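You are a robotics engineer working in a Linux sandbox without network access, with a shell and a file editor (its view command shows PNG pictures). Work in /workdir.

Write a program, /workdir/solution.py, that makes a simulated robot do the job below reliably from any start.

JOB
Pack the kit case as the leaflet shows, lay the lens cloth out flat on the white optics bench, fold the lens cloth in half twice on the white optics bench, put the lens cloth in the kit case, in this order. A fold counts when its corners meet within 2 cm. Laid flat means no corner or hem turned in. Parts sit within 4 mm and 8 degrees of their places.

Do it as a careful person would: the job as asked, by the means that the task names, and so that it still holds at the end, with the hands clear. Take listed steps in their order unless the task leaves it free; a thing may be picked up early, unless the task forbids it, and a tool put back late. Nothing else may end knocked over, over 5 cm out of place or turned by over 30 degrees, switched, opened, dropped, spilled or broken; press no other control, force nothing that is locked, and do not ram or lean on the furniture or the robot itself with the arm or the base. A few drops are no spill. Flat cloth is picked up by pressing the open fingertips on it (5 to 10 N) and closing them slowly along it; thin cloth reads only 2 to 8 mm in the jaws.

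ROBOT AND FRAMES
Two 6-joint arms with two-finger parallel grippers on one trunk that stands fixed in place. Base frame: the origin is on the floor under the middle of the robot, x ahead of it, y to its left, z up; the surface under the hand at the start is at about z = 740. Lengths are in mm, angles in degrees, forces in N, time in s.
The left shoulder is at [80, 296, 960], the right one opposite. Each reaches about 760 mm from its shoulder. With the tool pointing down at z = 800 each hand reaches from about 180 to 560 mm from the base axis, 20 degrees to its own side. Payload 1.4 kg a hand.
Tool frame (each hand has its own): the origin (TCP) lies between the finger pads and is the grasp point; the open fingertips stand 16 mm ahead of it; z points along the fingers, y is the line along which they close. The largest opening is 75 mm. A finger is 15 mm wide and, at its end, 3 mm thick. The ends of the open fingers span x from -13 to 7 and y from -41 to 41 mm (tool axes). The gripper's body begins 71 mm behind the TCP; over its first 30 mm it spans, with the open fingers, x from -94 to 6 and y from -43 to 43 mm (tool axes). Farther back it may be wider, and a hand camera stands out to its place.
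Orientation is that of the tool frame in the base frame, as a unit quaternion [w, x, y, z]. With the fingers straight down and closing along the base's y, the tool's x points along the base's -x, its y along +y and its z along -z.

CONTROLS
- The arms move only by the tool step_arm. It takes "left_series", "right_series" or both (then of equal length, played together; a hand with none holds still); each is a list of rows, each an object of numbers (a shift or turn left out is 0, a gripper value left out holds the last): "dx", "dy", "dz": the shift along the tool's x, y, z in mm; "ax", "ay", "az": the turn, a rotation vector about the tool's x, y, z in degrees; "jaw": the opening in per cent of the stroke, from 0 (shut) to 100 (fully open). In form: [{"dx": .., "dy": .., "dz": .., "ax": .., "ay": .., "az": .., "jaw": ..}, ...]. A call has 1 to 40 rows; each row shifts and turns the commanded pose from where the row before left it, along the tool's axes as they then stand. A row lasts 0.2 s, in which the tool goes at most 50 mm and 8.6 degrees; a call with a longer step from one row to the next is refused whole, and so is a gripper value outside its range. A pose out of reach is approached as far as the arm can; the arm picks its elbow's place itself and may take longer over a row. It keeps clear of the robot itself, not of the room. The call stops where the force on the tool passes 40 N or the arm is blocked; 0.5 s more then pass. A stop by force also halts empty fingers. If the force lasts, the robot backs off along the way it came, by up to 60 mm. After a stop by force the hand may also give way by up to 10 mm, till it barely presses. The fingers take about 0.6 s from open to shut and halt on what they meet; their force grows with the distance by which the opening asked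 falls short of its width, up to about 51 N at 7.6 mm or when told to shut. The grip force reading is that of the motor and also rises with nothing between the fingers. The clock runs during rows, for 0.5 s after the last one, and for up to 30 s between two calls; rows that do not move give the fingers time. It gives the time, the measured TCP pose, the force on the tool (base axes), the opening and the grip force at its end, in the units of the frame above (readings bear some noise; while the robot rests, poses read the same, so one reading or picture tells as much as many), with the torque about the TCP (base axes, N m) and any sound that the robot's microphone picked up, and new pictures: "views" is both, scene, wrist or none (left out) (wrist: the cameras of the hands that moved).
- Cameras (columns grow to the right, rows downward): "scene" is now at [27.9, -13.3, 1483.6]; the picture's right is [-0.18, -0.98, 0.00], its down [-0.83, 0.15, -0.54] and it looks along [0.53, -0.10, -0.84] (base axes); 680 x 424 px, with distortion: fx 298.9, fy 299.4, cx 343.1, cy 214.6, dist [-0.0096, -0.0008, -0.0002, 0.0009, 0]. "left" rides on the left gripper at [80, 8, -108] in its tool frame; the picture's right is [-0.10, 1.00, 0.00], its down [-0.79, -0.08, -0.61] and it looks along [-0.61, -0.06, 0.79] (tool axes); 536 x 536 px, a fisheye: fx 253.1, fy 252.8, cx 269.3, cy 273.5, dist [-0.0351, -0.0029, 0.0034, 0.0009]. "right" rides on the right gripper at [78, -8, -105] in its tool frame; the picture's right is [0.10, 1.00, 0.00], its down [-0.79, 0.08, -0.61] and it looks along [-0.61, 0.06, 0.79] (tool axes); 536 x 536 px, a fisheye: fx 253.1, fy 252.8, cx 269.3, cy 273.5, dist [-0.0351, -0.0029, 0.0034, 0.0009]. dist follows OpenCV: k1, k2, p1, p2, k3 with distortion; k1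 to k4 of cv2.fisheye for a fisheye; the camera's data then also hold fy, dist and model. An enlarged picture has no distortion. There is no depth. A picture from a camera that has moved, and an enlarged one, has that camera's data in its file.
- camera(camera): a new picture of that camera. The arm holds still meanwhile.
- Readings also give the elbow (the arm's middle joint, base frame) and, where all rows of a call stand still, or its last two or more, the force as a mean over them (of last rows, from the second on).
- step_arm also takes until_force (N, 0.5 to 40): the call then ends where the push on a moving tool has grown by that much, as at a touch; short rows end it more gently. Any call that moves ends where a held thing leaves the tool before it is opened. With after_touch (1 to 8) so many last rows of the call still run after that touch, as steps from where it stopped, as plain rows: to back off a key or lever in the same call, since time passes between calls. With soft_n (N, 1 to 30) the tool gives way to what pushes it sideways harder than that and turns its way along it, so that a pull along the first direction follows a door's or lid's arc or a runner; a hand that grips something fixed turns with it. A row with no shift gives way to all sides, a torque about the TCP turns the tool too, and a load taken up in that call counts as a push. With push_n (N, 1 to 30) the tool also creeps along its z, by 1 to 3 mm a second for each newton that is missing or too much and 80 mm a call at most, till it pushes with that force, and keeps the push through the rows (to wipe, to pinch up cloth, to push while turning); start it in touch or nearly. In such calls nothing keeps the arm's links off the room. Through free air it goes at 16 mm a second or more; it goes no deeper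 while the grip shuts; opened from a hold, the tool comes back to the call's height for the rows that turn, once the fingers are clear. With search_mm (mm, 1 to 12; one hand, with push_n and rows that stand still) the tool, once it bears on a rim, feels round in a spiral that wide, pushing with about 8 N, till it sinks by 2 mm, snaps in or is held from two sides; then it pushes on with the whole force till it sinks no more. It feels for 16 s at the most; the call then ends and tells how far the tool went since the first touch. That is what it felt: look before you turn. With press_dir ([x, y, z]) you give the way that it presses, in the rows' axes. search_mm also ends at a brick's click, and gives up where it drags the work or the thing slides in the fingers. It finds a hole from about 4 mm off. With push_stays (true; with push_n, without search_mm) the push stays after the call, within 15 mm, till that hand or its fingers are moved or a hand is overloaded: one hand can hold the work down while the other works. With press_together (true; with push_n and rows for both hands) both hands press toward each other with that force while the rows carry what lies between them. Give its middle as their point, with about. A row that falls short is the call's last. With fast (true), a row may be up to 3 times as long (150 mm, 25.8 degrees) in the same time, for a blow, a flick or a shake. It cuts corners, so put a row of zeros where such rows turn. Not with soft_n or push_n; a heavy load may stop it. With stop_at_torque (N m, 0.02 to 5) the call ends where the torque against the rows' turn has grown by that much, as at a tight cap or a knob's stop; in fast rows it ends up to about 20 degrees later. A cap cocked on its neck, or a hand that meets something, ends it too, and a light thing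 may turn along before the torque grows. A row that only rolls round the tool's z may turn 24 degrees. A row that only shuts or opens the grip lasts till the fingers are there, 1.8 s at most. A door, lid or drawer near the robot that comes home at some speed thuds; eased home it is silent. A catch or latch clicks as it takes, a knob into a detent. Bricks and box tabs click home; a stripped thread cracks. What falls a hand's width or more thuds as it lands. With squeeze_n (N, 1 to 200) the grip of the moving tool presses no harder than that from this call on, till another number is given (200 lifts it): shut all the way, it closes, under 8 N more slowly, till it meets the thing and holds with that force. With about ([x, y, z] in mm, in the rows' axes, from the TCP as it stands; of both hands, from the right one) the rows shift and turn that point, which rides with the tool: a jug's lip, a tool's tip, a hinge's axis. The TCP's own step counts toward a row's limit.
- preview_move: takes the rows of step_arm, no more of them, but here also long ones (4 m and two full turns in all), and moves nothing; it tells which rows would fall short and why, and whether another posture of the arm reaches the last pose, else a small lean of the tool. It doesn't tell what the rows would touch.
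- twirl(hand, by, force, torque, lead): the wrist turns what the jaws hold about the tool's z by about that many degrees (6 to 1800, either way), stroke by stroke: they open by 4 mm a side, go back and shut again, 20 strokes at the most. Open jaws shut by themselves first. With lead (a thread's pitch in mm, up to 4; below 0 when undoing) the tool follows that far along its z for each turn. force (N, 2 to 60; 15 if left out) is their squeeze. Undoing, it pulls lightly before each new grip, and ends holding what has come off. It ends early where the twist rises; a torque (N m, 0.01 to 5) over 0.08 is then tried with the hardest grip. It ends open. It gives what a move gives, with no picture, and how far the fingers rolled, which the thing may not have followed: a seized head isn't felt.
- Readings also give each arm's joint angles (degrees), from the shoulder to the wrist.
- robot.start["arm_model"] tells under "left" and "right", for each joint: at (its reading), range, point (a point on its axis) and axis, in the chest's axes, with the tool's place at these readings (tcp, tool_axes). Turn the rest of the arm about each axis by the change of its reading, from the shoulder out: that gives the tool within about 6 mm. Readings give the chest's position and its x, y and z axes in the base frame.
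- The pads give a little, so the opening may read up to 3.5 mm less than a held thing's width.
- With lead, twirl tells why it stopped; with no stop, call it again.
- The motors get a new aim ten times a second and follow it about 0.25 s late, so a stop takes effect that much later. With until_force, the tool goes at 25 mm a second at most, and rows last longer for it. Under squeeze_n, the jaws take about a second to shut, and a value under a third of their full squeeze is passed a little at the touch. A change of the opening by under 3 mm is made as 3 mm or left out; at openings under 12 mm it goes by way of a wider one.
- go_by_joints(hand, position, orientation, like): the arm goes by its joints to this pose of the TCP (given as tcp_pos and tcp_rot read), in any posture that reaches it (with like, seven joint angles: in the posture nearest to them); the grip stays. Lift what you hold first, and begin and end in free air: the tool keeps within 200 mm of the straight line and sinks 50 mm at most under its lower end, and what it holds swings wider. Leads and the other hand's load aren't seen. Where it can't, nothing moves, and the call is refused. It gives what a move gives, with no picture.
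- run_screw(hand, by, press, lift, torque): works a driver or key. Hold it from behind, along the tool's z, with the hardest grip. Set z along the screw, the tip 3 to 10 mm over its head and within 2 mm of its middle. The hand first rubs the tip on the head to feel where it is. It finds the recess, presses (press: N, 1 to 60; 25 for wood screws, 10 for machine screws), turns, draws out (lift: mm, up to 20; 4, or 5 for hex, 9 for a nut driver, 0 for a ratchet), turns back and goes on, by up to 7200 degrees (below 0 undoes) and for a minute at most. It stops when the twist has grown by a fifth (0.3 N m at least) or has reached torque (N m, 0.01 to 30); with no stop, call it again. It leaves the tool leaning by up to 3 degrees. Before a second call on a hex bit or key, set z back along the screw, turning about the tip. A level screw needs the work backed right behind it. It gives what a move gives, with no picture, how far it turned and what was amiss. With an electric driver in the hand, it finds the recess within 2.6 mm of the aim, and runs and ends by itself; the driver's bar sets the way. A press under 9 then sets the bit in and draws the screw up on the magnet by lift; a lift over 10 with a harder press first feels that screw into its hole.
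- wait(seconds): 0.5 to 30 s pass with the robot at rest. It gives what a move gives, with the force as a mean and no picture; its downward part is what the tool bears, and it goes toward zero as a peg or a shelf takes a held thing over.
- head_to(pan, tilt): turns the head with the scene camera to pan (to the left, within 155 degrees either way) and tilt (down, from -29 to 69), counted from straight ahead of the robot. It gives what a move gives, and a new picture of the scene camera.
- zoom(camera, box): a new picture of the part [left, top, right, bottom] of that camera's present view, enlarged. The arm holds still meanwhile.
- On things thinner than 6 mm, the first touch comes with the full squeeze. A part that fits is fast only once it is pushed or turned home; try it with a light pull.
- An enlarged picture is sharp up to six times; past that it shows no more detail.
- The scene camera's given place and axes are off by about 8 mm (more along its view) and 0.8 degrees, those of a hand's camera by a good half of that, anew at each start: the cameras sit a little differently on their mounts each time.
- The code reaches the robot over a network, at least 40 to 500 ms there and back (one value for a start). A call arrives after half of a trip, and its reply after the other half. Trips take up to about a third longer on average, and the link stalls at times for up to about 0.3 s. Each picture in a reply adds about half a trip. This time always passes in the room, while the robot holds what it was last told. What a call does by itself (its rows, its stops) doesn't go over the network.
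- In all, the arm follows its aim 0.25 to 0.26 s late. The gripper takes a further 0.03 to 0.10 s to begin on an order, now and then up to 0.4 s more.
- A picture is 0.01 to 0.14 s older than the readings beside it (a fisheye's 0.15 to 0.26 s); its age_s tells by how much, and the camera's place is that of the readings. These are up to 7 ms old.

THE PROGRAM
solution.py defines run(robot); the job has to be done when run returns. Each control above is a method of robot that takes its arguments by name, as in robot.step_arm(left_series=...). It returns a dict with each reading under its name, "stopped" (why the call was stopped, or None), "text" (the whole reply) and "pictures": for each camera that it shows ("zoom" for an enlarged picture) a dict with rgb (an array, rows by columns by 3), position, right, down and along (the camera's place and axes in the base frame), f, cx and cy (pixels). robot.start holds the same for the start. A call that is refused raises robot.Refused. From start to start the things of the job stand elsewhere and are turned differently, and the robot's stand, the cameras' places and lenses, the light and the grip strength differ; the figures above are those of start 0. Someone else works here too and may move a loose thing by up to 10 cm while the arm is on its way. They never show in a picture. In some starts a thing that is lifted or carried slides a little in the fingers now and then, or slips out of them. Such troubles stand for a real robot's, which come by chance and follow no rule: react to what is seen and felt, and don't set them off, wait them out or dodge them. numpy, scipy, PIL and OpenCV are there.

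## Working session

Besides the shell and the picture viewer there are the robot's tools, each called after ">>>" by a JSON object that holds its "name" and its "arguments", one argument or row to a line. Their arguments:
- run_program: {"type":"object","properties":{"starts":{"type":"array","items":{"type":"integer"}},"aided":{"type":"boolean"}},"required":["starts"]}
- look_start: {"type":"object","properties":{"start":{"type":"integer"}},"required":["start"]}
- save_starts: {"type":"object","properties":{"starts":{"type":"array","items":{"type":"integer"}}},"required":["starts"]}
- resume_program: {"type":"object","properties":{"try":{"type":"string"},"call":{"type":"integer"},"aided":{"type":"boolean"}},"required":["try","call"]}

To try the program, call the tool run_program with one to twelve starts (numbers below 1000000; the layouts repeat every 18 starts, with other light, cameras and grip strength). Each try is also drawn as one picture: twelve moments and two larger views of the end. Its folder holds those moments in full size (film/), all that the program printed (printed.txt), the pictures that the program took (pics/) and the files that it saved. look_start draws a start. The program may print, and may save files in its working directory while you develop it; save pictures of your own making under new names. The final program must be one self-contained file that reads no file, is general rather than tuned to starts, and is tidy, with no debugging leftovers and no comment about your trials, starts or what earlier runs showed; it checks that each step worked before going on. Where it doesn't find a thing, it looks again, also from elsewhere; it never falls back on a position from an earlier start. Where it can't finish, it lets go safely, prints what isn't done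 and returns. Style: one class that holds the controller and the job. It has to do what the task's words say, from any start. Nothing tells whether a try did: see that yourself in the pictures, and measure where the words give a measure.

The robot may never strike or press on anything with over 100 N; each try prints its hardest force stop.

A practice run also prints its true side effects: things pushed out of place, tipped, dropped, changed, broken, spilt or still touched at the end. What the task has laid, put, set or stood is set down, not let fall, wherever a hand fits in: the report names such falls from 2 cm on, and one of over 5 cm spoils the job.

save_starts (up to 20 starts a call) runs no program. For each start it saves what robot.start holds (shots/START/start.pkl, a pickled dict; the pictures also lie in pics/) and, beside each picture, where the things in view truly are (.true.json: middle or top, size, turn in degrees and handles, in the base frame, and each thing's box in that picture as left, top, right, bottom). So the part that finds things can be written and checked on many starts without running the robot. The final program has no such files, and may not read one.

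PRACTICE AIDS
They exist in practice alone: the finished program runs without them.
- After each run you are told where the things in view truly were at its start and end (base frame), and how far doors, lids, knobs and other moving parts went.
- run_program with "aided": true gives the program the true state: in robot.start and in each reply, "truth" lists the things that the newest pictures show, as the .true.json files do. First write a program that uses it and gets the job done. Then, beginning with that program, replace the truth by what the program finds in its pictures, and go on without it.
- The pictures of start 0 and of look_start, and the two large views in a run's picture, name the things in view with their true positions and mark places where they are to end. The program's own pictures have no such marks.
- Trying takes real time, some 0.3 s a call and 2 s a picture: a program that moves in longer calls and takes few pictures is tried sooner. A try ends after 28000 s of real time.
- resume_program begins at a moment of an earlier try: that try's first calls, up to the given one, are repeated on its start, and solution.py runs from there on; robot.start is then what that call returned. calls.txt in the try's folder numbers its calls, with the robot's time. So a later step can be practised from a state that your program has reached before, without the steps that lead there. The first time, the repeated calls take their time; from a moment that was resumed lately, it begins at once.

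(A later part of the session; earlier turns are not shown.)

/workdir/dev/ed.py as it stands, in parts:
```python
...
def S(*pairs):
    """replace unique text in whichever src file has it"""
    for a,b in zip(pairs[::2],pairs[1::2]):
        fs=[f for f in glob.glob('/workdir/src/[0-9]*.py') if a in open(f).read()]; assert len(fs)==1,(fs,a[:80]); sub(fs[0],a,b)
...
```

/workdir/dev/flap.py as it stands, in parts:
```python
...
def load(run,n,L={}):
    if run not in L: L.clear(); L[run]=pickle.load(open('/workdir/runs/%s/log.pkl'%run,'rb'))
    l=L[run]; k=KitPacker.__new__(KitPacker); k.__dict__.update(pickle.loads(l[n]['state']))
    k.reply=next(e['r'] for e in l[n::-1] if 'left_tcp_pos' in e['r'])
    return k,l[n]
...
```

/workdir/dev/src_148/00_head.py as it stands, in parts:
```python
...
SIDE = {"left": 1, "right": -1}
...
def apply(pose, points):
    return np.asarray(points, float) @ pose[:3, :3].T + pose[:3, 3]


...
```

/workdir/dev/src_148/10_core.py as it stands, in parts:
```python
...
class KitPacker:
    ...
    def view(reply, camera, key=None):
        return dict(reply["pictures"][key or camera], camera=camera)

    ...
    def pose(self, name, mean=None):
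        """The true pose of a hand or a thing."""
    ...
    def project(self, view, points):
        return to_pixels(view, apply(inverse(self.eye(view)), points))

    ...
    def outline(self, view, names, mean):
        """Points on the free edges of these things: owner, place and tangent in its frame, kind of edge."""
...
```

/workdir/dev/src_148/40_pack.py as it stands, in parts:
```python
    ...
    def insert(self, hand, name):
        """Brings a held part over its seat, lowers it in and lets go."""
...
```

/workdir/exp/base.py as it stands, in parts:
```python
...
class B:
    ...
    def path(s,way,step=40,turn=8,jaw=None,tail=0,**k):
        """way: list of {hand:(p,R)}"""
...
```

```bash
cd /workdir && python3 - <<'E'
import sys; sys.path.insert(0,'dev')
from ed import *
S('angle += (3.3 + 0.45 * behind) * (1 if look else 0.35)','angle += (3 + 0.27 * behind) * (1 if look else 0.55)')
E
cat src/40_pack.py
```

```text
    # ------------------------------------------------------------------ packing the parts

    def seat(self, name):
        base, place = SEATS[name]
        return self.pose(base) @ frame(place)

    def holding(self, name, goal):
        """The pose of the hand that holds a part when the part is at the goal."""
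        return goal @ inverse(self.pose(name)) @ self.pose(self.things[name][0])

    def ease(self, hand, pose, body, ignore):
        """How comfortably a hand gets down to this pose; below 0 it cannot."""
        leeway = min(self.leeway(hand, pose), self.leeway(hand, shifted(pose, 60 * UP)))
        if leeway < 0 or apply(pose, body)[:, 2].min() < BENCH:
            return -1
        room = min(self.clearance(apply(pose, body) + lift * UP, ignore) for lift in (0, 25, 60))
        swing = abs(wrap(heading(pose[:3, 1]) - 90 - np.degrees(joints(hand, pose)[0])))
        return -1 if room < 1 else 100 + min(leeway, 30) + 4 * min(room, 12) - 0.3 * swing

    def best_turn(self, hand, name, in_hand, goal):
        """The goal, turned as the part's symmetry allows so that it suits the hand best, and how well it does."""
        body, ignore = self.hand_points(hand, WIDTH[name] + 14), (name, "case", SEATS[name][0])
        step = 180 if lying(goal) else 90 if name == "camera" else 15
        goals = [frame(goal[:3, 3], turn(yaw * UP) @ goal[:3, :3]) for yaw in range(0, 360, step)]
        scores = [self.ease(hand, option @ inverse(in_hand), body, ignore) for option in goals]
        return goals[np.argmax(scores)], max(scores)

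    def grasps(self, name):
        """Tool poses, each with its tilt, in which the fingers fit round a part."""
        part = self.pose(name)
        if lying(part):
            yaws, tilts = heading(part[:3, 2]) + np.array([0, 180]), (-45, -20, 0, 20, 32, 45)
        else:
            yaws, tilts = heading(part[:3, 0]) + np.arange(0, 360, 90 if name == "camera" else 15), (-8, 2, 12, 22, 32, 42)
        for yaw, tilt in itertools.product(yaws, tilts):
            axes = tool_axes(yaw, tilt)
            position = apply(part, 27 * lying(part) * UP) - axes @ [-2, 0, 8]
            if not lying(part):
                position[2] = part[2, 3] + (3 if name in CAPS else 25) - (axes @ [7, 0, 16])[2]
            yield frame(position, axes), tilt

    def choose_grasp(self, hand, name, goal):
        """The tool pose in which to grasp a part so that it can be set down at the goal, or None."""
        body, easiest = self.hand_points(hand, WIDTH[name] + 22), {}
        for grasp, tilt in self.grasps(name):
            score = self.ease(hand, grasp, body, (name,)) if slack(hand, grasp) > -19 else -1
            kind = tilt, grasp[:3, 0] @ self.pose(name)[:3, 2] > 0
            if score > easiest.get(kind, [0])[0]:
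                easiest[kind] = score, grasp
        best, best_score = None, 0
        for (tilt, _), (score, grasp) in easiest.items():
            at_goal = self.best_turn(hand, name, inverse(grasp) @ self.pose(name), goal)[1]
            if at_goal > 0 and score + at_goal - 0.7 * abs(tilt - 12) > best_score:
                best, best_score = grasp, score + at_goal - 0.7 * abs(tilt - 12)
        return best

    def route(self, hand, target, body, ignore, floor):
        """Poses on the straight way to the target, each as low as the things below it and the floor allow."""
        start = self.pose(hand)
        count = int(max(length(np.array(gap(start, target))) / [25, 8])) + 2
        poses = [blend(start, target, share) for share in np.linspace(0, 1, count)]
        heights = []
        for pose in poses:
            points, z = apply(pose, body) - pose[2, 3] * UP, floor
            while self.clearance(points + z * UP, ignore) < 20 and z < floor + 75:
                z += 5
            heights.append(z)
        heights = ndimage.maximum_filter1d(heights, 3)
        poses = [frame(at_height(pose[:3, 3], z), pose[:3, :3]) for pose, z in zip(poses, heights)]
        for pose in poses[1:-1]:
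            while pose[0, 3] > 300 and (self.clearance(apply(pose, body), self.things) < 15 or slack(hand, pose) < -17):
                pose[0, 3] -= 10
        return poses + [target]

    def pick(self, hand, name, grasp):
        """Grasps a part, watching it with the hand's camera on the way down."""
        offset, wide = inverse(self.pose(name)) @ grasp, WIDTH[name] + 22
        hover = shifted(grasp, 60 * UP)
        way = self.route(hand, hover, self.hand_points(hand, wide), (), max(hover[2, 3], min(self.place(hand)[2], 880)))
        for lift in (60, 32, 0):
            target = shifted(self.pose(name) @ offset, lift * UP)
            if lift == 60:
                reply = self.travel({hand: way}, jaw=wide, rest=1, views="wrist")
            else:
                reply = self.travel({hand: [target]}, pace=10, relative=lift == 0, rest=1, views="wrist")
            self.doubt(name, [0.7, 0.7, 0, 0, 0, 0])
            if self.observe(self.view(reply, hand), starts=2 * (lift == 60)).get(name, 0) < 0.5:
                raise Setback("the %s is not where it was" % name)
        if self.place(hand)[2] - target[2, 3] > 5:
            raise Setback("the hand did not get down to the " + name)
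        self.grip([hand], WIDTH[name] + 12, WIDTH[name] + 4, 0, 0, squeeze_n=30)
        if abs(self.opening(hand) - WIDTH[name] + 1.5) > 4:
            raise Setback("the %s was not grasped squarely" % name)
        in_hand = inverse(self.pose(hand)) @ self.pose(name)
        in_hand[:3, :3], in_hand[1, 3] = offset[:3, :3].T, 0
        self.put(name, self.pose(hand) @ in_hand, [1.5, 1, 2, 1.5, 1.5, 0.5], hand)
        self.handled.add(name)
        reply = self.rise([hand], self.place(hand)[2] + 15, pace=8, rest=1, views="wrist")
        self.observe(self.view(reply, hand), starts=2)
        self.check_hold(hand, name)

    def check_hold(self, hand, name):
        if self.opening(hand) < WIDTH[name] - 4.5:
            raise Setback("the %s slipped in the fingers" % name)

    def carry(self, hand, name, goal):
        """Carries a part, low over the bench, to a goal pose."""
        in_hand = inverse(self.pose(hand)) @ self.pose(name)
        load = apply(in_hand, np.r_[ring(20, 0), ring(10, 0), ring(20, HEIGHT[name])])
        body = np.r_[self.hand_points(hand, WIDTH[name]), load]
        target = self.holding(name, goal)
        floor = BENCH + 14 - (load @ target[2, :3]).min()
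        self.travel({hand: self.route(hand, target, body, (name,), floor)}, pace=26)
        self.check_hold(hand, name)

    def inspect_hold(self, hand, name):
        """Sees from two sides how a part sits in the fingers, and that the case is where it was."""
        for spread in (1, 6):
            self.doubt(name, spread * np.array([1, 1, 1.5, 1.5, 1.5, 0.3]))
            views = self.picture(hand), self.close_up(self.place(name) + box((-70, 70), (-120, 120), (-30, 50)))
            near, far = (self.observe(view, starts=2 * spread) for view in views)
            self.check_hold(hand, name)
            if min(near.get(name, 0), far.get(name, 1), max(near.get("case", 0), far.get("case", 0))) > 0.6:
                return
        raise Setback("the %s or the case is not as expected" % name)

    def touch_down(self, hand, name, goal):
        """Lowers a held part to a pose. Friction bends the way alike each time, so a miss is aimed off."""
        pose, bias = self.holding(name, goal), np.zeros(3)
        for _ in range(5):
            self.go(hand, shifted(pose, bias + 11 * UP), shifted(pose, bias - UP), pace=4)
            self.check_hold(hand, name)
            miss = (self.place(name) - goal[:3, 3]) * [1, 1, 0]
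            if length(miss) < 0.8:
                break
            bias -= 0.7 * miss

    def release(self, hand, name, pose, parent=None):
        self.grip([hand], WIDTH[name] + 4, WIDTH[name] + 14)
        self.put(name, pose, [1.5, 1.5, 1.5, 2, 2, 2] if parent else [2, 2, 0, 0, 0, 3], parent)
        self.rise([hand], self.place(hand)[2] + 55, pace=12)

    def insert(self, hand, name):
        """Brings a held part over its seat, lowers it in and lets go."""
        goal = self.best_turn(hand, name, inverse(self.pose(hand)) @ self.pose(name), self.seat(name))[0]
        turned, depth = inverse(self.seat(name)) @ goal, DEPTH[name]
        self.carry(hand, name, shifted(goal, (depth + 22) * UP))
        for attempt in range(6):
            self.inspect_hold(hand, name)
            goal = self.seat(name) @ turned
            self.touch_down(hand, name, shifted(goal, depth * UP + 1.3 * (attempt > 1) * toward(90 * attempt)))
            foot = (inverse(self.pose(hand)) @ self.pose(name))[:3, 3]
            home = shifted(self.pose(hand), (goal[2, 3] - self.place(name)[2]) * UP)
            if name in CAPS:
                self.press({hand: shifted(home, [1.2, 0, 2])}, foot, [9, 9, 1])
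                break
            self.go(hand, shifted(home, (depth - 12) * UP), pace=3, relative=True)
            if self.place(name)[2] - goal[2, 3] < depth - 6:
                self.go(hand, home, pace=4, relative=True)
                self.press({hand: home}, foot, [3, 0.5])
                break
            self.travel({hand: [shifted(home, (depth + 16) * UP)]}, pace=6)
        else:
            raise Setback("the %s did not go in" % name)
        self.check_hold(hand, name)
        self.release(hand, name, goal, SEATS[name][0])

    def press_home(self, name, forces, aside=(0, 0, 0)):
        """Presses on a part's top with shut fingertips, harder and harder, till it clicks."""
        hand, tip = "right", np.array([4, 0, 16])
        top = apply(self.pose(name), HEIGHT[name] * UP) + aside
        for tilt in (10, 15, 20, 25, 30):
            axes = tool_axes(heading(top - SHOULDER * [1, -1, 1]), tilt)
            pose = frame(top - axes @ tip, axes)
            if self.leeway(hand, pose) > 20:
                break
        self.travel({hand: [shifted(pose, 35 * UP)]}, jaw=0, rest=2)
        self.travel({hand: [shifted(pose, 6 * UP)]}, pace=8, relative=True)
        for force in forces:
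            reply = self.press({hand: pose}, tip, [force], rest=1)
            if reply["stopped"] or name in self.clicked:
                break
        if not reply["stopped"]:
            self.press({hand: pose}, tip, [force / 2, 0])
        self.rise([hand], top[2] + 55, pace=12)

    def misfit(self, name):
        """How far a part is seen to be from its seat, in mm."""
        self.doubt(name, [1, 1, 1, 2, 2, 1])
        seat = self.seat(name)[:3, 3]
        axes = tool_axes(heading(seat - SHOULDER * [1, -1, 1]), 22)
        reply = self.travel({"right": [frame(at_height(seat, BENCH + 135), axes)]}, jaw=70, rest=1, views="wrist")
        views = self.view(reply, "right"), self.close_up(seat + box((-70, 70), (-110, 110), (0, 50)))
        if max([self.observe(view, starts=2).get(name, 0) for view in views]) < 0.6:
            return np.inf
        offset = inverse(self.seat(name)) @ self.pose(name)
        return length(apply(offset, HEIGHT[name] * UP) - HEIGHT[name] * UP)

    def free_spot(self, name):
        """A place on the bench for a part, in easy reach of both hands."""
        spots = grid(np.arange(self.front_edge + 50, 500, 20), np.arange(-100, 101, 20)).reshape(-1, 3)
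        return max(spots, key=lambda p: min(self.clearance(p[None], (name,)), 70) - 0.1 * length(p[:2] - [380, -20]))

    def set_down(self, hand, name, spot):
        """Stands a held part on the bench."""
        goal = self.best_turn(hand, name, inverse(self.pose(hand)) @ self.pose(name), spot)[0]
        self.carry(hand, name, shifted(goal, 14 * UP))
        self.go(hand, self.holding(name, shifted(goal, -3 * UP)), pace=4)
        self.release(hand, name, goal)

    def bring_near(self, name):
        """Stands a part where the right hand gets at it well. If it lies and cannot be stood up at once, it is laid there."""
        spot, part = self.free_spot(name), self.pose(name)
        goals = [frame(spot, turn(yaw * UP)) for yaw in (40, 70, 10)]
        if lying(part):
            swing = self.random.uniform(190, 250) - heading(part[:3, 2])
            goals.append(frame(spot + WIDTH[name] / 2 * UP, turn(swing * UP) @ part[:3, :3]))
        for goal, hand in itertools.product(goals, ("right", "left")):
            grasp = self.choose_grasp(hand, name, goal)
            if grasp is not None:
                self.park([OTHER[hand]])
                self.pick(hand, name, grasp)
                self.set_down(hand, name, goal)
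                return self.look_for(name)
        raise Setback("no hand can grasp the " + name)

    def fetch(self, name):
        """Takes a part into the right hand, in such a way that it can go into its seat."""
        for _ in range(4):
            grasp = None if lying(self.pose(name)) else self.choose_grasp("right", name, self.seat(name))
            if grasp is not None:
                return self.pick("right", name, grasp)
            self.bring_near(name)
        raise Setback("the right hand cannot grasp the " + name)

    def pack(self, name):
        """Gets one part into its seat and sees that it is there."""
        if name not in self.things:
            self.look_for(name)
        self.at_work = name
        if length(self.place(name) - self.seat(name)[:3, 3]) > 3 and name not in self.clicked:
            self.fetch(name)
            self.insert("right", name)
        misfit = self.misfit(name)
        for attempt in range(3):
            if misfit > 5 or misfit < 3 and (name in self.clicked or name not in CAPS):
                break
            forces = (3, 10, 15, 20, 24, 27) if name in CAPS else (3, 8)
            self.press_home(name, forces, 5 * (attempt > 0) * toward(120 * attempt))
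            misfit = self.misfit(name)
        if misfit > 3 and name not in self.clicked:
            raise Setback("the %s is not in its seat" % name)
```

```bash
cd /workdir && awk '$1>=28 && $1<=60 || /SETBACK|GUESS|NOTE|obs/' runs/148_start101/out.txt | sed -n '/^28 /,$p' | cut -c1-170 | head -70
```

```text
28 head_to {'pan': 0.0, 'tilt': 58.76791029005053}
29 zoom {'camera': 'scene', 'box': [363, 164, 571, 294]}
    obs s cas100 
30 zoom {'camera': 'scene', 'box': [310, 165, 407, 225]}
GUESS 30 camera 1.00 [-0.9, -0.4, 0.0] axis [0. 0. 1.] None 1s
31 t81/161 r [534.4 -43.5 842.6] yaw 57 tilt 22 F [-4 -1  0] op 50.9    
    obs r len88 Y80 cam96 rig100 [ 1.7  1.2  0.4  0.1 -0.3 -0.1]
32 t83/165 r [533.5 -41.6 821. ] yaw 58 tilt 22 F [0 0 1] op 50.9    
    obs r len87 Y86 cam90 rig100 [ 0.2 -1.2 -1.1 -0.1  0.   0. ]
33 t85/168 r [533.8 -41.1 779.5] yaw 58 tilt 22 F [1 1 0] op 50.9    
    obs r len85 Y78 cam85 rig100 [ 0.4 -0.4 -0.3 -0.  -0.   0. ]
34 t88/171 r [533.5 -40.6 776.7] yaw 58 tilt 22 F [1 1 1] op 28.5 squee=30   
35 t90/173 r [530.9 -41.9 785.7] yaw 58 tilt 21 F [-1 -1 -1] op 28.5    
    obs r len86 Y82 cam100 [-0.4 -0.  -0.2  0.  -0.  -0. ]
36 t93/178 r [ 537.4 -123.8  825. ] yaw 35 tilt 21 F [2 0 0] op 0.0   stopped in row 8 (right hand): the held thing left the tool; 
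SETBACK Setback: the move was stopped: stopped in row 8 (right hand): the held thing left the tool; the commanded pose is now the measured one
37 t94/179 r [ 537.1 -124.   824.7] yaw 35 tilt 21 F [0 0 0] op 51.8    
38 t96/179 r [ 535.2 -124.8  864.8] yaw 35 tilt 21 F [ 0  0 -1] op 51.8    
39 t99/181 r [ 251.  -518.1  981. ] yaw -30 tilt 6 F [-1  1 -1] op 51.8    
40 head_to {'pan': 0.0, 'tilt': 58.76791029005053}
41 zoom {'camera': 'scene', 'box': [363, 164, 572, 295]}
    obs s cas100 
42 zoom {'camera': 'scene', 'box': [334, 185, 432, 246]}
GUESS 42 camera 0.78 [-3.1, -1.0, 0.5] axis [-1.   0.2  0. ] None 16s
SETBACK Setback: no hand can grasp the camera
43 head_to {'pan': 0.0, 'tilt': 58.76791029005053}
44 zoom {'camera': 'scene', 'box': [364, 165, 573, 295]}
    obs s cas100 
45 zoom {'camera': 'scene', 'box': [334, 185, 431, 246]}
GUESS 45 camera 0.80 [-4.9, -1.4, 0.5] axis [-1.   0.2  0. ] None 5s
SETBACK Setback: no hand can grasp the camera
46 head_to {'pan': 0.0, 'tilt': 58.76791029005053}
47 zoom {'camera': 'scene', 'box': [364, 164, 572, 294]}
    obs s cas100 
48 zoom {'camera': 'scene', 'box': [334, 185, 431, 245]}
GUESS 48 camera 0.81 [-6.4, -1.8, 0.5] axis [-1.   0.2  0. ] None 21s
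SETBACK Setback: no hand can grasp the camera
49 head_to {'pan': 0.0, 'tilt': 58.76791029005053}
50 zoom {'camera': 'scene', 'box': [363, 164, 572, 295]}
    obs s cas99 
51 zoom {'camera': 'scene', 'box': [334, 185, 431, 246]}
GUESS 51 camera 0.80 [-7.8, -2.1, 0.5] axis [-1.   0.2  0. ] None 24s
SETBACK Setback: no hand can grasp the camera
52 head_to {'pan': 0.0, 'tilt': 58.76791029005053}
53 zoom {'camera': 'scene', 'box': [363, 164, 572, 294]}
    obs s cas100 
54 zoom {'camera': 'scene', 'box': [334, 185, 431, 245]}
GUESS 54 camera 0.80 [-9.0, -2.4, 0.5] axis [-1.   0.2  0. ] None 21s
SETBACK Setback: no hand can grasp the camera
55 head_to {'pan': 0.0, 'tilt': 58.76791029005053}
56 zoom {'camera': 'scene', 'box': [363, 164, 572, 294]}
    obs s cas100 
57 zoom {'camera': 'scene', 'box': [334, 185, 431, 246]}
GUESS 57 camera 0.80 [-10.2, -2.5, 0.5] axis [-1.   0.2  0. ] None 19s
SETBACK Setback: no hand can grasp the camera
NOTE Not done: packing the camera; packing the lens; packing the dust cap; packing the lens cap; spreading, folding and stowing the cloth
```

```bash
cd /workdir && sed -n '/^83 /,/^133 /p' runs/148_start95/out.txt | grep -v "head_to\|zoom\|obs s cas[0-9]* $" | cut -c1-150 | head -70; cat src/30_find.py | sed -n 60,133p
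```

```text
83 t188/342 r [ 575.5 -360.1  825. ] yaw -7 tilt 20 F [ 4 -1  0] op 0.0    
84 t189/343 r [ 573.7 -361.1  857.4] yaw -7 tilt 20 F [-1  0 -1] op 0.0    
85 t190/344 r [ 575.4 -361.8  873.5] yaw -7 tilt 22 F [0 0 0] op 70.0    
    obs r cas95 cam88 len73 Y100 R100 rig100 [ 0.3  0.3  0.2 -0.1  0.  -0.1]
    obs s cas100 cam93 Y100 
NOTE Done: packing the dust cap
87 t196/353 r [ 624.1 -157.   824.6] yaw 15 tilt 32 F [0 0 0] op 57.1    
    obs r R100 rig51 [ 0.1 -0.6 -0.  -0.1  0.  -0. ]
88 t199/359 r [ 625.9 -156.3  796.5] yaw 15 tilt 32 F [0 0 1] op 57.1    
    obs r R98 rig51 [ 0.  -0.3  0.2  0.   0.  -0. ]
89 t201/362 r [ 622.  -155.5  761. ] yaw 15 tilt 32 F [ 0 -1  0] op 57.1    
    obs r R82 rig97 [-0.2 -0.1  0.   0.  -0.  -0. ]
90 t204/365 r [ 621.7 -155.4  758. ] yaw 15 tilt 32 F [0 1 1] op 35.0 squee=30   
91 t205/367 r [ 619.3 -157.   766.1] yaw 15 tilt 31 F [1 0 0] op 35.0    
    obs r R88 [ 0.  0. -0. -0.  0. -0.]
92 t211/376 r [ 567.6 -465.7  837.5] yaw -15 tilt 32 F [0 0 1] op 35.0    
93 camera {'camera': 'right'}
    obs r cas100 cam46 len20 Y98 R100 [-0.2 -0.3 -0.1  0.1  0.  -0. ]
    obs s cas100 cam93 len62 Y100 R100 
95 t216/385 r [ 568.4 -465.9  817.9] yaw -15 tilt 33 F [-1  0  0] op 35.0    
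96 t218/387 r [ 570.5 -465.4  817.6] yaw -15 tilt 33 F [ 0  0 -1] op 35.0    
97 t220/388 r [ 569.5 -464.   818.5] yaw -15 tilt 33 F [1 0 1] op 35.0    
98 t223/391 r [ 565.9 -463.7  811.9] yaw -15 tilt 32 F [-2  0  2] op 35.0    
99 t224/392 r [ 565.7 -463.8  808.8] yaw -15 tilt 32 F [-1  0  0] op 50.3    
100 t226/393 r [ 563.7 -465.2  859.5] yaw -15 tilt 31 F [-2  1  0] op 50.3    
101 t227/394 r [ 577.9 -467.1  880.3] yaw -17 tilt 22 F [ 4 -2  1] op 70.4    
    obs r cas10 cam0 len0 Y7 R5 rig100 [-0. -0.  0. -0.  0.  0.]
    obs s cas100 cam100 len20 Y98 R46 
SETBACK Setback: the lens cap is not in its seat
103 t233/401 r [ 249.7 -515.1  974.6] yaw -30 tilt 9 F [0 0 0] op 70.4    
GUESS 106 lens cap 0.56 [22.5, -9.9, -1.4] axis [-0.1  0.1  1. ] lens 1s
GUESS 107 lens cap 0.28 [77.0, -53.0, -50.0] axis [0. 0. 1.] None 0s
GUESS 108 lens cap 0.58 [22.4, -9.9, -1.4] axis [-0.1  0.1  1. ] lens 1s
GUESS 111 lens cap 0.74 [15.4, -17.6, -1.3] axis [-0.2  0.   1. ] lens 1s
GUESS 112 lens cap 0.40 [68.0, -59.0, -50.0] axis [0. 0. 1.] None 0s
GUESS 113 lens cap 0.72 [15.5, -17.7, -1.4] axis [-0.1  0.   1. ] lens 1s
GUESS 119 lens cap 0.61 [20.5, -12.8, -1.4] axis [-0.1  0.   1. ] lens 1s
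GUESS 120 lens cap 0.47 [64.4, -51.3, -50.0] axis [0. 0. 1.] None 0s
GUESS 121 lens cap 0.72 [20.3, -12.8, -1.4] axis [-0.1  0.1  1. ] lens 1s
SETBACK Setback: not found: lens cap
GUESS 124 lens cap 0.58 [23.7, -8.9, -1.4] axis [-0.1  0.   1. ] lens 1s
GUESS 125 lens cap 0.21 [77.0, -53.0, -50.0] axis [0. 0. 1.] None 0s
GUESS 126 lens cap 0.60 [23.6, -8.9, -1.4] axis [-0.1  0.   1. ] lens 1s
GUESS 129 lens cap 0.75 [16.8, -17.3, -1.4] axis [-0.2  0.   1. ] lens 1s
GUESS 130 lens cap 0.66 [58.6, -53.1, -50.0] axis [0. 0. 1.] None 0s
GUESS 131 lens cap 0.77 [16.9, -17.2, -1.4] axis [-0.2  0.   1. ] lens 1s
132 t269/456 r [ 561.9 -474.4  872. ] yaw -15 tilt 42 F [-1  0  0] op 58.5    
    obs r cas1 cam0 len0 Y12 R6 rig100 [ 0. -0. -0. -0.  0.  0.]
SETBACK Setback: the lens cap is not where it was
133 t272/458 r [ 246.  -519.2  976.8] yaw -30 tilt 9 F [1 0 0] op 58.5    
        """Looks for a part, standing or fallen over, and checks its outline in an enlarged picture."""
        seat = self.seat(name) if name in self.handled else None
        for spot in self.spot(name)[:4] + ([] if seat is None else [apply(seat, HEIGHT[name] * UP)]):
            foot = self.ground(spot)
            view = self.close_up(foot + box((-50, 50), (-50, 50), (0, 50)))
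            guesses = [(frame(foot, turn(yaw * UP)), [5, 5, 0, 0, 0, 15 * (name == "camera")])
                       for yaw in ((0, 30, 60) if name == "camera" else (0,))]
            if seat is not None and length((foot - seat[:3, 3])[:2]) < 45:
                guesses.append((seat, [3, 3, 2, 6, 6, 1], SEATS[name][0]))
            elif self.handled and name not in CAPS:
                middle = self.on_level(view, self.project(view, spot), foot[2] + WIDTH[name] / 2)
                guesses += [(frame(middle - HEIGHT[name] / 2 * toward(yaw), tool_axes(yaw, 90)), [0, 5, 5, 12, 0, 0])
                            for yaw in range(0, 360, 30)]
            share, belief = self.best_guess(view, name, guesses)
            if share > 0.76:
                self.restore(belief)
                return True
        self.things.pop(name, None)
        return False

    def find_case(self):
        case, _ = self.find_pattern(CASE_PRINT, np.array([178, 135, 30]), np.array([-1, 0, 0]))
        view = self.close_up(apply(case, 1.25 * SHAPES["case"][0]))
        if "case" in self.things and self.observe(view, ["case"]).get("case", 0) > 0.7:
            return True
        self.put("case", case, [6, 6, 0, 0, 0, 3])
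        return self.observe(view, ["case"], 4).get("case", 0) > 0.6

    def look_for(self, *names):
        """Finds the leaflet, the case and these parts, turning the head elsewhere if need be."""
        self.park(SIDE)
        missing = ["case", *names]
        for aside in (0, -250, 250, -100):
            self.face([480, aside, BENCH])
            leaflet, fit = self.find_pattern(LEAFLET_PRINT, 298 * LEAFLET_SLOPE + [0, 210, 0], -LEAFLET_SLOPE)
            if fit > 0.6:
                self.leaflet = leaflet
            if self.leaflet is not None and self.find_case():
                missing = [name for name in missing if name != "case" and not self.find_part(name)]
            if not missing:
                return
        raise Setback("not found: " + ", ".join(missing))

    def survey(self):
        """Finds all things and learns the errors of both arms."""
        self.look_for(*PARTS)
        for hand in SIDE:
            self.park(set(SIDE) - {hand})
            self.calibrate(hand)
        self.look_for()
        self.front_edge = self.find_front_edge()

    def calibrate(self, hand):
        """Shows a hand's camera the things from several poses, from which the filter learns the arm's errors."""
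        side = SIDE[hand]
        middle = np.mean([self.place(name) for name in self.things], 0)
        middle[0] = min(middle[0], self.leaflet[0, 3] - 80, 480)
        bearing = heading(middle - SHOULDER * [1, side, 1])
        known = 0
        for back, height, swing, tilt, roll in ((110, 900, 0, 10, 0), (130, 870, 40, 20, 0), (60, 870, -20, 25, 12),
                                                (150, 850, 10, 0, -12), (50, 920, 45, 15, 10)):
            yaw = bearing + side * swing
            pose = frame(at_height(middle - back * toward(yaw), height), tool_axes(yaw, tilt, roll))
            while slack(hand, pose) < 20 and pose[0, 3] > 250:
                pose = shifted(pose, -10 * toward(bearing))
            view = self.view(self.travel({hand: [pose]}, rest=1, views="wrist"), hand)
            before = self.belief()
            shares = self.observe(view, starts=6 if known < 2 else 2)
            if known or sum(shares.get(name, 0) > 0.7 for name in self.things) >= min(3, len(self.things)):
                known += 1
            else:
                self.restore(before)
        if known < 2:
            raise Setback("the %s hand's camera did not recognise the things" % hand)
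```

```bash
cd /workdir && cat dev/part.py | cut -c1-260; sed -n 20,379p src/10_core.py
```

```text
import sys,pickle
exec(open('/workdir/dev/flap.py').read().split('def top')[0]); np.set_printoptions(precision=1,suppress=True)
TN={'camera':'vision camera','lens':'camera lens','case':'kit case'}
run,name,a,b=sys.argv[1],sys.argv[2],int(sys.argv[3]),int(sys.argv[4]); ims=[]
for n in range(a,b+1):
    k,e=load(run,n); T={t['name']:t for t in e['r'].get('truth') or [] if 'centre' in t}; t=T.get(TN.get(name,name))
    off=(k.place('case')-k.T['kit case']['centre'])*[1,1,0]
    est=apply(k.pose(name),UP*HEIGHT[name]/2) if name in k.things else None
    print(n,e['name'][:4],'est',est,'true',t and np.array(t['centre'])+off,'seat',k.seat(name)[:3,3],'op',e['r'].get('right_opening'),e['r'].get('heard',''),t and {a:b for a,b in t.items() if 'tip' in a or 'tilt' in a})
    for c,p in e['r'].get('pictures',{}).items():
        im=p['rgb'][...,::-1]; im=im[150:400,140:400] if c in SIDE else im; im=cv2.resize(im,(int(300*im.shape[1]/im.shape[0]),300)); cv2.putText(im,str(n),(5,22),0,.8,(255,0,0),2); ims.append(im)
rows=[[]]
for im in ims:
    if sum(i.shape[1] for i in rows[-1])+im.shape[1]>1600: rows.append([])
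    rows[-1].append(im)
cv2.imwrite('/workdir/dev/m.png',np.vstack([np.pad(np.hstack(r),((0,0),(0,1600-np.hstack(r).shape[1]),(0,0))) for r in rows]))
        self.aim = {hand: self.read_pose(hand) for hand in SIDE}
        self.traces = {}
        self.posture = {hand: joints(hand, self.aim[hand]) for hand in SIDE}
        self.scene = self.view(robot.start, "scene")
        self.reset("scene mount", [6, 6, 10, 0.6, 0.6, 0.6])
        for hand in SIDE:
            self.reset(hand + " mount", [3, 3, 5, 0.4, 0.4, 0.4])
            self.reset(hand + " zero", [1.5, 1.5, 2.5, 2.5, 2.5, 1.5])
            self.reset(hand + " gain", [0.6, 1, 1, 1, 0.6, 0.3])
            self.reset(hand + " base", [10, 6, 5, 0.4, 0.8, 0.2])
            self.reset(hand + " play", self.PLAY)

    # ------------------------------------------------------------------ calls and pictures

    def call(self, control, **arguments):
        reply = getattr(self.robot, control)(**arguments)
        if self.at_work in CAPS and any(sound in str(reply.get("heard")) for sound in ("snap", "click")):
            self.clicked.add(self.at_work)
        if "left_tcp_pos" in reply:
            self.reply = reply
            for hand in SIDE:
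                posture = joints(hand, self.read_pose(hand))
                self.forget_play(hand, length(posture - self.posture[hand]))
                self.posture[hand] = posture
        return reply

    def read_pose(self, hand):
        w, *xyz = self.reply[hand + "_tcp_rot"]
        angle = 2 * np.degrees(np.arctan2(length(xyz), w))
        return frame(self.reply[hand + "_tcp_pos"], turn(unit(xyz) * angle))

    def opening(self, hand):
        return self.reply[hand + "_opening"]

    @staticmethod
    def view(reply, camera, key=None):
        return dict(reply["pictures"][key or camera], camera=camera)

    def picture(self, camera):
        return self.view(self.call("camera", camera=camera), camera)

    def face(self, point):
        way = np.asarray(point) - [0, 0, self.scene["position"][2]]
        tilt = np.clip(np.degrees(np.arctan2(-way[2], length(way[:2]) - 30)), 0, 66)
        self.scene = self.view(self.call("head_to", pan=float(heading(way)), tilt=float(tilt)), "scene")

    def close_up(self, points):
        """An enlarged picture of the scene camera that just holds these points."""
        if not in_picture(self.scene, self.project(self.scene, points), 12).all():
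            self.face(np.mean(points, 0))
        pixels = self.project(self.scene, points)
        size = np.array(self.scene["rgb"].shape[1::-1])
        half = size / 2 * np.clip((np.ptp(pixels, axis=0) / size).max(), 1 / 7, 1)
        middle = np.clip((pixels.min(0) + pixels.max(0)) / 2, half, size - half)
        edges = [int(round(v)) for v in np.r_[middle - half, middle + half]]
        return self.view(self.call("zoom", camera="scene", box=edges), "scene", "zoom")

    # ------------------------------------------------------------------ the filter

    PLAY = np.array([1.0, 1.0, 1.0, 0.25, 0.25, 0.25])

    def reset(self, name, spread):
        """Starts the six error terms of this name anew."""
        if name not in self.slots:
            self.slots[name] = np.arange(6) + len(self.mean)
            self.mean, self.cov = np.pad(self.mean, (0, 6)), np.pad(self.cov, (0, 6))
        slot = self.slots[name]
        self.mean[slot] = self.cov[slot] = self.cov[:, slot] = 0
        self.doubt(name, spread)

    def doubt(self, name, spread):
        slot = self.slots[name]
        self.cov[slot, slot] += np.square(spread)

    def belief(self):
        return self.mean.copy(), self.cov.copy(), dict(self.things), dict(self.slots)

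    def restore(self, belief):
        self.mean, self.cov, self.things, self.slots = (item.copy() for item in belief)

    def forget_play(self, hand, travel):
        """What the arm's model leaves unexplained holds only near the posture where it was seen."""
        slot, kept = self.slots[hand + " play"], np.exp(-travel / 0.7)
        self.mean[slot] *= kept
        self.cov[slot] *= kept
        self.cov[:, slot] *= kept
        self.doubt(hand + " play", self.PLAY * np.sqrt(1 - kept ** 2))

    def put(self, name, pose, spread, parent=None):
        """Notes that a thing is about at this pose, and rides with a hand or another thing if given."""
        self.things[name] = (parent, inverse(self.pose(parent)) @ pose)
        self.reset(name, spread)

    def true_pose(self, hand, posture, mean):
        zero, gain, base, play = (mean[self.slots[hand + term]] for term in (" zero", " gain", " base", " play"))
        pose = chain(hand, posture + np.radians(zero + gain * (posture - MID_POSTURE)))[0]
        foot = SHOULDER * [1, SIDE[hand], 1]
        return shifted(nudge(base) @ shifted(pose, -foot), foot) @ nudge(play)

    def pose(self, name, mean=None):
        """The true pose of a hand or a thing."""
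        mean = self.mean if mean is None else mean
        if name is None:
            return np.eye(4)
        if name in SIDE:
            return self.true_pose(name, self.posture[name], mean)
        parent, pose = self.things[name]
        return self.pose(parent, mean) @ pose @ nudge(mean[self.slots[name]])

    def place(self, name):
        return self.pose(name)[:3, 3]

    def terms(self, name):
        """The filter's entries on which the pose of a hand or a thing depends."""
        if name in SIDE:
            return [i for term in (" zero", " gain", " base", " play") for i in self.slots[name + term]]
        return list(self.slots[name]) + self.terms(self.things[name][0]) if name in self.things else []

    def eye(self, view, mean=None):
        """The true pose of the camera that took a picture; a hand must not have moved since."""
        mean = self.mean if mean is None else mean
        camera = view["camera"]
        if "mount" not in view:
            axes = turn(turn_vector(np.array([view["right"], view["down"], view["along"]], float).T))
            view["mount"] = frame(view["position"], axes)
            if camera in SIDE:
                view["mount"] = inverse(self.read_pose(camera)) @ view["mount"]
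        carrier = self.pose(camera if camera in SIDE else None, mean)
        return carrier @ view["mount"] @ nudge(mean[self.slots[camera + " mount"]])

    def project(self, view, points):
        return to_pixels(view, apply(inverse(self.eye(view)), points))

    def on_level(self, view, pixels, z=BENCH):
        """Where the rays through these pixels meet a level plane."""
        eye = self.eye(view)
        rays = to_rays(view, pixels) @ eye[:3, :3].T
        return eye[:3, 3] + rays * ((z - eye[2, 3]) / np.minimum(rays[..., 2:], -1e-3))

    def absorb(self, terms, step, information):
        """Takes over a fit that moved these terms by step and gained this information on them."""
        prior = self.cov[np.ix_(terms, terms)]
        link = self.cov[:, terms]
        self.mean = self.mean + link @ np.linalg.solve(prior + 1e-9 * np.eye(len(terms)), step)
        self.cov = self.cov - link @ np.linalg.solve(np.eye(len(terms)) + information @ prior, information) @ link.T
        self.cov = (self.cov + self.cov.T) / 2

    # ------------------------------------------------------------------ outlines

    def pieces(self, name):
        """The convex pieces of a thing or of a hand's finger ends, in its own frame."""
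        if name in SIDE:
            return [(FINGER_END + [0, self.opening(name) / 2, 0]) * [1, side, 1] for side in (1, -1)]
        return SHAPES[name]

    def hand_bulk(self, hand, opening):
        """Generous convex pieces round a gripper and, last, its camera, in the tool frame."""
        roots = [(FINGER_ROOT + [0, opening / 2, 0]) * [1, side, 1] for side in (1, -1)]
        return roots + GRIPPER + [box((-10, 108), 8 * SIDE[hand] + np.array([-15, 15]), (-140, -98))]

    def robot_bulk(self, camera):
        """Convex pieces of the robot that may hide things from a camera, in the base frame."""
        bulk = []
        for hand in SIDE:
            pieces = self.hand_bulk(hand, self.opening(hand))
            bulk += [apply(self.pose(hand), piece) for piece in (pieces[:-1] if hand == camera else pieces)]
            if hand != camera:
                points, cube = chain(hand, self.posture[hand])[1], box(*[(-48, 48)] * 3)
                bulk += [np.r_[cube + a, cube + b, cube + a + 50 * UP] for a, b in zip(points[1:4], points[2:5])]
        return bulk

    def hidden(self, view, points):
        """Which points the robot or the leaflet hides in a picture."""
        from_base = inverse(self.eye(view))
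        rays = unit(apply(from_base, points))
        sheet = apply(self.leaflet, [up * LEAFLET_SLOPE + [0, y, 0] for up in (30, 300) for y in (-210, 210)])
        rims = [apply(from_base, piece) for piece in self.robot_bulk(view["camera"]) + [sheet]]
        return np.any([beyond_outline(rim[silhouette(rim)], rays) < 0 for rim in rims], 0)

    @staticmethod
    def case_marks(eye, focal):
        """Edges on the case's rim; the foot of the case is lost in its shadow."""
        marks = []
        for middle, angle, half in CASE_RIM:
            along, by_foam = toward(angle - 90), middle == CASE_RIM[-1][0]
            for point in at_height(middle, 34) + np.arange(-half, half, 6.0)[:, None] * along:
                wall = focal * 34 * (eye - point) @ toward(angle) / length(eye - point) ** 2
                if wall < 0:
                    marks.append((point, -along if by_foam else along, "dark"))
                elif wall > 5:
                    marks.append((point - 1.4 * toward(angle), along, "ridge"))
        return marks

    @staticmethod
    def lens_marks(eye, shaded):
        """The edge of the lens's glass and its bright ring, which also show against the dark case."""
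        marks = []
        for angle in range(0, 360, 10):
            out, along = toward(angle), toward(angle - 90)
            if unit(eye - 50 * UP)[2] > 0.65 and not shaded:
                marks.append((11.7 * out + 50 * UP, along, "blue"))
            if unit(eye - 17 * out - 30 * UP) @ out > 0.2:
                marks.append((17 * out + 29.5 * UP, along, "ridge"))
        return marks

    @staticmethod
    def outline_marks(rim):
        sides = np.roll(rim, -1, 0) - rim
        run = np.r_[0, np.cumsum(length(sides))]
        marks = np.arange(0.5, run[-1], 2.5)
        return [(rim[i] + unit(sides[i]) * (mark - run[i]), unit(sides[i]), "dark")
                for mark, i in zip(marks, np.searchsorted(run, marks) - 1)]

    def outline(self, view, names, mean):
        """Points on the free edges of these things: owner, place and tangent in its frame, kind of edge."""
        from_base = inverse(self.eye(view, mean))
        rims = []
        for name in list(self.things) + list(SIDE):
            relative = from_base @ self.pose(name, mean)
            for number, piece in enumerate(self.pieces(name)):
                rims.append((name, number, relative, piece[silhouette(apply(relative, piece))]))
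        bulk = [apply(inverse(self.eye(view)), piece) for piece in self.robot_bulk(view["camera"])]
        screens = [(name, apply(relative, rim)) for name, _, relative, rim in rims]
        screens += [(None, piece[silhouette(piece)]) for piece in bulk]
        columns = []
        for index, (name, number, relative, rim) in enumerate(rims):
            if name not in names:
                continue
            eye = inverse(relative)[:3, 3]
            marks = self.case_marks(eye, view["f"]) if name == "case" else self.outline_marks(rim)
            if name == "lens":
                marks += self.lens_marks(eye, self.things[name][0] in SIDE)
            points, along, kind = map(np.array, zip(*marks))
            seen, kind = apply(relative, points), kind.astype("U5")
            free = in_picture(view, to_pixels(view, seen))
            for other, (screen_name, screen) in enumerate(screens):
                apart = beyond_outline(screen, unit(seen)) > 3 / view["f"]
                if name in CAPS and screen_name in ("case", CAPS[name]):
                    kind[~apart] = "warm"
                elif name in PARTS and screen_name == "case":
                    apart |= self.things[name][0] is None and self.over_tray(self.place(name))
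                    kind[~apart & ((name, number) == ("camera", 0))] = "blue"
                    free &= apart | (kind != "dark") & (apply(self.pose(name, mean), points)[:, 2] > BENCH + FOAM)
                elif other != index:
                    free &= apart
            columns.append((np.full(free.sum(), names.index(name)), points[free], along[free], kind[free]))
        return [np.concatenate(column) for column in zip(*columns)]

    @staticmethod
    def shades(view):
        """For each kind of edge an image that rises outward across it, or peaks on it if it is a ridge."""
        if "shades" not in view:
            light = blur((view["rgb"] / 255.0) ** 2.2, 0.7)
            light /= np.percentile(light[::4, ::4], 90, axis=(0, 1)).astype(np.float32) + 1e-3
            red, _, blue = cv2.split(light)
            view["shades"] = {"dark": light.min(2), "ridge": np.sqrt(light.min(2) + 0.01), "warm": blue - red,
                              "blue": 2 * blur(np.sqrt(red + 0.05) - np.sqrt(blue + 0.05), 0.7)}
        return view["shades"]

    def find_edges(self, view, pixels, normals, kind, reach):
        """How far along each normal the nearest strong edge of its kind lies, and whether there is one."""
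        steps = np.arange(-reach.max() - 4, reach.max() + 4.1, 0.5)
        track = pixels[:, None] + normals[:, None] * steps[:, None]
        profile = np.zeros(track.shape[:2])
        for key, image in self.shades(view).items():
            profile[kind == key] = sample(image, track[kind == key])
        inner, middle, outer = profile[:, :-12], profile[:, 6:-6], profile[:, 12:]
        strength = profile[:, 8:-4] - profile[:, 4:-8]
        strength = np.where(kind[:, None] == "ridge", 1.5 * (middle - np.maximum(inner, outer)), strength)
        steps = steps[6:-6]
        near = np.exp(-0.5 * (steps / (1.3 * reach[:, None])) ** 2) * (np.abs(steps) <= reach[:, None])
        best, rows = np.clip(np.argmax(strength * near, 1), 1, len(steps) - 2), np.arange(len(pixels))
        before, peak, after = (strength[rows, best + i] for i in (-1, 0, 1))
        fraction = np.clip(0.25 * (before - after) / np.minimum(before - 2 * peak + after, -1e-6), -0.5, 0.5)
        clear = (kind != "dark") | (outer[rows, best] > 1.5 * inner[rows, best])
        return steps[best] + fraction, clear & (peak > 0.04)

    def match(self, view, names, terms, start, reaches):
        """Pulls the outlines onto the picture's edges, searching less widely each round."""
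        def relatives(mean):
            from_base = inverse(self.eye(view, mean))
            return np.array([(from_base @ self.pose(name, mean))[:3] for name in names])

        def moved(step):
            mean = self.mean.copy()
            mean[terms] += step
            return mean

        prior = self.cov[np.ix_(terms, terms)]
        stiffness = np.linalg.inv(prior + 1e-9 * np.eye(len(terms)))
        step = start
        slopes = np.array([relatives(moved(step + 0.01 * e)) for e in np.eye(len(terms))])
        slopes = (slopes - relatives(moved(step))) / 0.01
        for number, widest in enumerate(reaches):
            if number % 2 == 0:
                owner, places, tangents, kind = self.outline(view, names, moved(step))
                if len(owner) < 6:
                    return None
                places = np.c_[places, np.ones(len(owner))]
                shifts = np.einsum("tnij,nj->nit", slopes[:, owner], places)
            relative = relatives(moved(step))[owner]
            seen = np.einsum("nij,nj->ni", relative, places)
            pixels = to_pixels(view, seen)
            lens = np.stack([to_pixels(view, seen + 0.01 * e) - pixels for e in np.eye(3)], -1) / 0.01
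            normals = unit(np.einsum("nij,njk,nk->ni", lens, relative[:, :, :3], tangents))[:, ::-1] * [1, -1]
            flow = lens @ shifts
            jacobian = np.einsum("ni,nit->nt", normals, flow)
            noise = np.hypot(0.5, 0.45 * view["f"] / length(seen))
            spread = np.sqrt(((jacobian @ prior) * jacobian).sum(1))
            reach = np.minimum(3 * spread, widest) + 2.5 * noise
            offset, found = self.find_edges(view, pixels, normals, kind, reach)
            for _ in range(4):
                weight = found / (1 + (offset / (0.4 * reach)) ** 2) ** 2 / (0.7 * reach) ** 2
                information = jacobian.T @ (jacobian * weight[:, None])
                change = np.linalg.solve(information + stiffness, jacobian.T @ (weight * offset) - stiffness @ step)
                step, offset = step + change, offset - jacobian @ change
        hit = found & (np.abs(offset) < 1.3 * noise)
        counts = {name: (int(hit[owner == i].sum()), int((owner == i).sum())) for i, name in enumerate(names)}
        return dict(step=step, information=information, counts=counts, pixels=pixels, normals=normals, flow=flow,
                    kind=kind, score=hit.sum() - 0.3 * (~hit).sum() - 0.3 * step @ stiffness @ step)

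    def likely_starts(self, view, terms, fit, count):
        """Draws from the filter's doubt the steps that lay the outlines best on the blurred picture."""
        values, vectors = np.linalg.eigh(self.cov[np.ix_(terms, terms)])
        steps = 1.2 * (self.random.normal(size=(3000, len(terms))) * np.sqrt(np.maximum(values, 0))) @ vectors.T
        pixels = fit["pixels"][::2] + np.einsum("nit,st->sni", fit["flow"][::2], steps)
        across = 5 * fit["normals"][::2]
        image = blur(self.shades(view)["dark"], 4)
        score = np.clip(sample(image, pixels + across, 0) - sample(image, pixels - across, 0), -0.1, 0.3).sum(1)
        return steps[np.argsort(-score)[:count]]

    def observe(self, view, names=None, starts=0):
        """Fits the outlines of things to a picture and updates the filter.

        Returns for each thing in view the share of its outline that was found. Things that do not
        fit are left out of the update. With starts, that many other first guesses are tried too.
        """
        own = [view["camera"]] if view["camera"] in SIDE else []
        names = list(self.things if names is None else names)
        names += [hand for hand in own if self.reply[hand + "_grip_force"] < 5]
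        shares = {}
        while names:
            terms = set(self.slots[view["camera"] + " mount"])
            terms = sorted(terms.union(*(self.terms(name) for name in names + own)))
            guesses = [np.zeros(len(terms))]
            if starts:
                first = self.match(view, names, terms, guesses[0], (0,))
                guesses += list(self.likely_starts(view, terms, first, starts)) if first else []
            fits = [self.match(view, names, terms, guess, (14, 10, 6, 3, 1, 0, 0)) for guess in guesses]
            fit = max(filter(None, fits), key=lambda f: f["score"], default=None)
            if fit is None:
                break
            shares.update({name: hits / count for name, (hits, count) in fit["counts"].items() if count >= 8})
            wrong = [name for name in names if shares.get(name, 1) < 0.45]
            if not wrong:
                self.absorb(terms, fit["step"], fit["information"])
                break
            names = [name for name in names if name not in wrong]
        return shares
```

```bash
cd /workdir && cat > dev/ovl.py <<'E'
# ovl.py 148_95@93 ... : the state after each call, drawn on that call's picture
exec(open('/workdir/dev/flap.py').read().split('def top')[0]); np.set_printoptions(precision=1,suppress=True)
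ims=[]
for a in sys.argv[1:]:
    run,n=a.split('@'); k,e=load(run.replace('_','_start'),int(n)); key=list(e['r']['pictures'])[0]; v=k.view(e['r'],key if key in SIDE else 'scene',key)
    names=list(k.things)+([key] if key in SIDE else []); o,P,_,_=k.outline(v,names,k.mean); px=np.array([k.project(v,apply(k.pose(names[i]),p)) for i,p in zip(o,P)])
    im=v['rgb'][...,::-1]; x0,y0,w=(140,150,260) if key in SIDE else (128,0,424); im=cv2.resize(((im[y0:y0+w,x0:x0+w]/255.)**.75*255).astype(np.uint8),(400,400),interpolation=cv2.INTER_CUBIC)
    for p in px: cv2.circle(im,tuple(((p-[x0,y0]+.5)*400/w).astype(int).tolist()),1,(0,255,0),-1)
    cv2.putText(im,a,(5,20),0,.6,(255,0,0),2); ims.append(im)
w=min(len(ims),4)
while len(ims)%w: ims.append(ims[0]*0)
cv2.imwrite('/workdir/dev/m.png',np.vstack([np.hstack(ims[i:i+w]) for i in range(0,len(ims),w)]))
E
python3 dev/ovl.py 148_95@85 148_95@87 148_95@89 148_95@91 148_95@93 148_95@94 148_95@101 148_95@102; python3 dev/part.py 148_start95 "lens cap" 92 102 | cut -c1-130; python3 dev/ovl.py 148_95@85 148_95@87 148_95@89 148_95@91 148_95@93 148_95@94 148_95@101 148_95@102
```

```text
92 step est [ 575.7 -467.8  827.5] true [ 573.9 -468.7  827. ] seat [ 577.5 -466.7  789.4] op 35.0  {'tilt': 1}
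93 came est [ 575.7 -467.8  827.5] true [ 573.9 -468.7  827. ] seat [ 577.5 -466.7  789.4] op None  {'tilt': 1}
94 zoom est [ 575.3 -468.2  827.1] true [ 573.9 -468.7  827. ] seat [ 577.5 -466.6  789.5] op None  {'tilt': 1}
95 step est [ 576.4 -468.1  807.7] true [ 574.9 -468.7  807. ] seat [ 577.5 -466.6  789.5] op 35.0  {'tilt': 1}
96 step est [ 578.5 -467.6  807.4] true [ 576.9 -468.7  807. ] seat [ 577.5 -466.6  789.5] op 35.0  {'tilt': 1}
97 step est [ 577.5 -466.2  808.3] true [ 575.9 -467.7  808. ] seat [ 577.5 -466.6  789.5] op 35.0  {'tilt': 1}
98 step est [ 573.8 -465.9  801.6] true [ 571.9 -466.7  801. ] seat [ 577.5 -466.6  789.5] op 35.0  {'tilt': 3}
99 step est [ 577.5 -466.5  797.5] true [ 570.9 -465.7  798. ] seat [ 577.5 -466.6  789.5] op 50.3  {'tilt': 23}
100 step est [ 577.5 -466.5  797.5] true [ 570.9 -465.7  798. ] seat [ 577.5 -466.6  789.5] op 50.3  {'tilt': 23}
101 step est [ 577.5 -466.5  797.5] true [ 570.9 -465.7  798. ] seat [ 577.5 -466.6  789.5] op 70.4  {'tilt': 23}
102 zoom est None true [ 570.9 -465.7  798. ] seat [ 577.6 -466.7  789.4] op None  {'tilt': 23}
```

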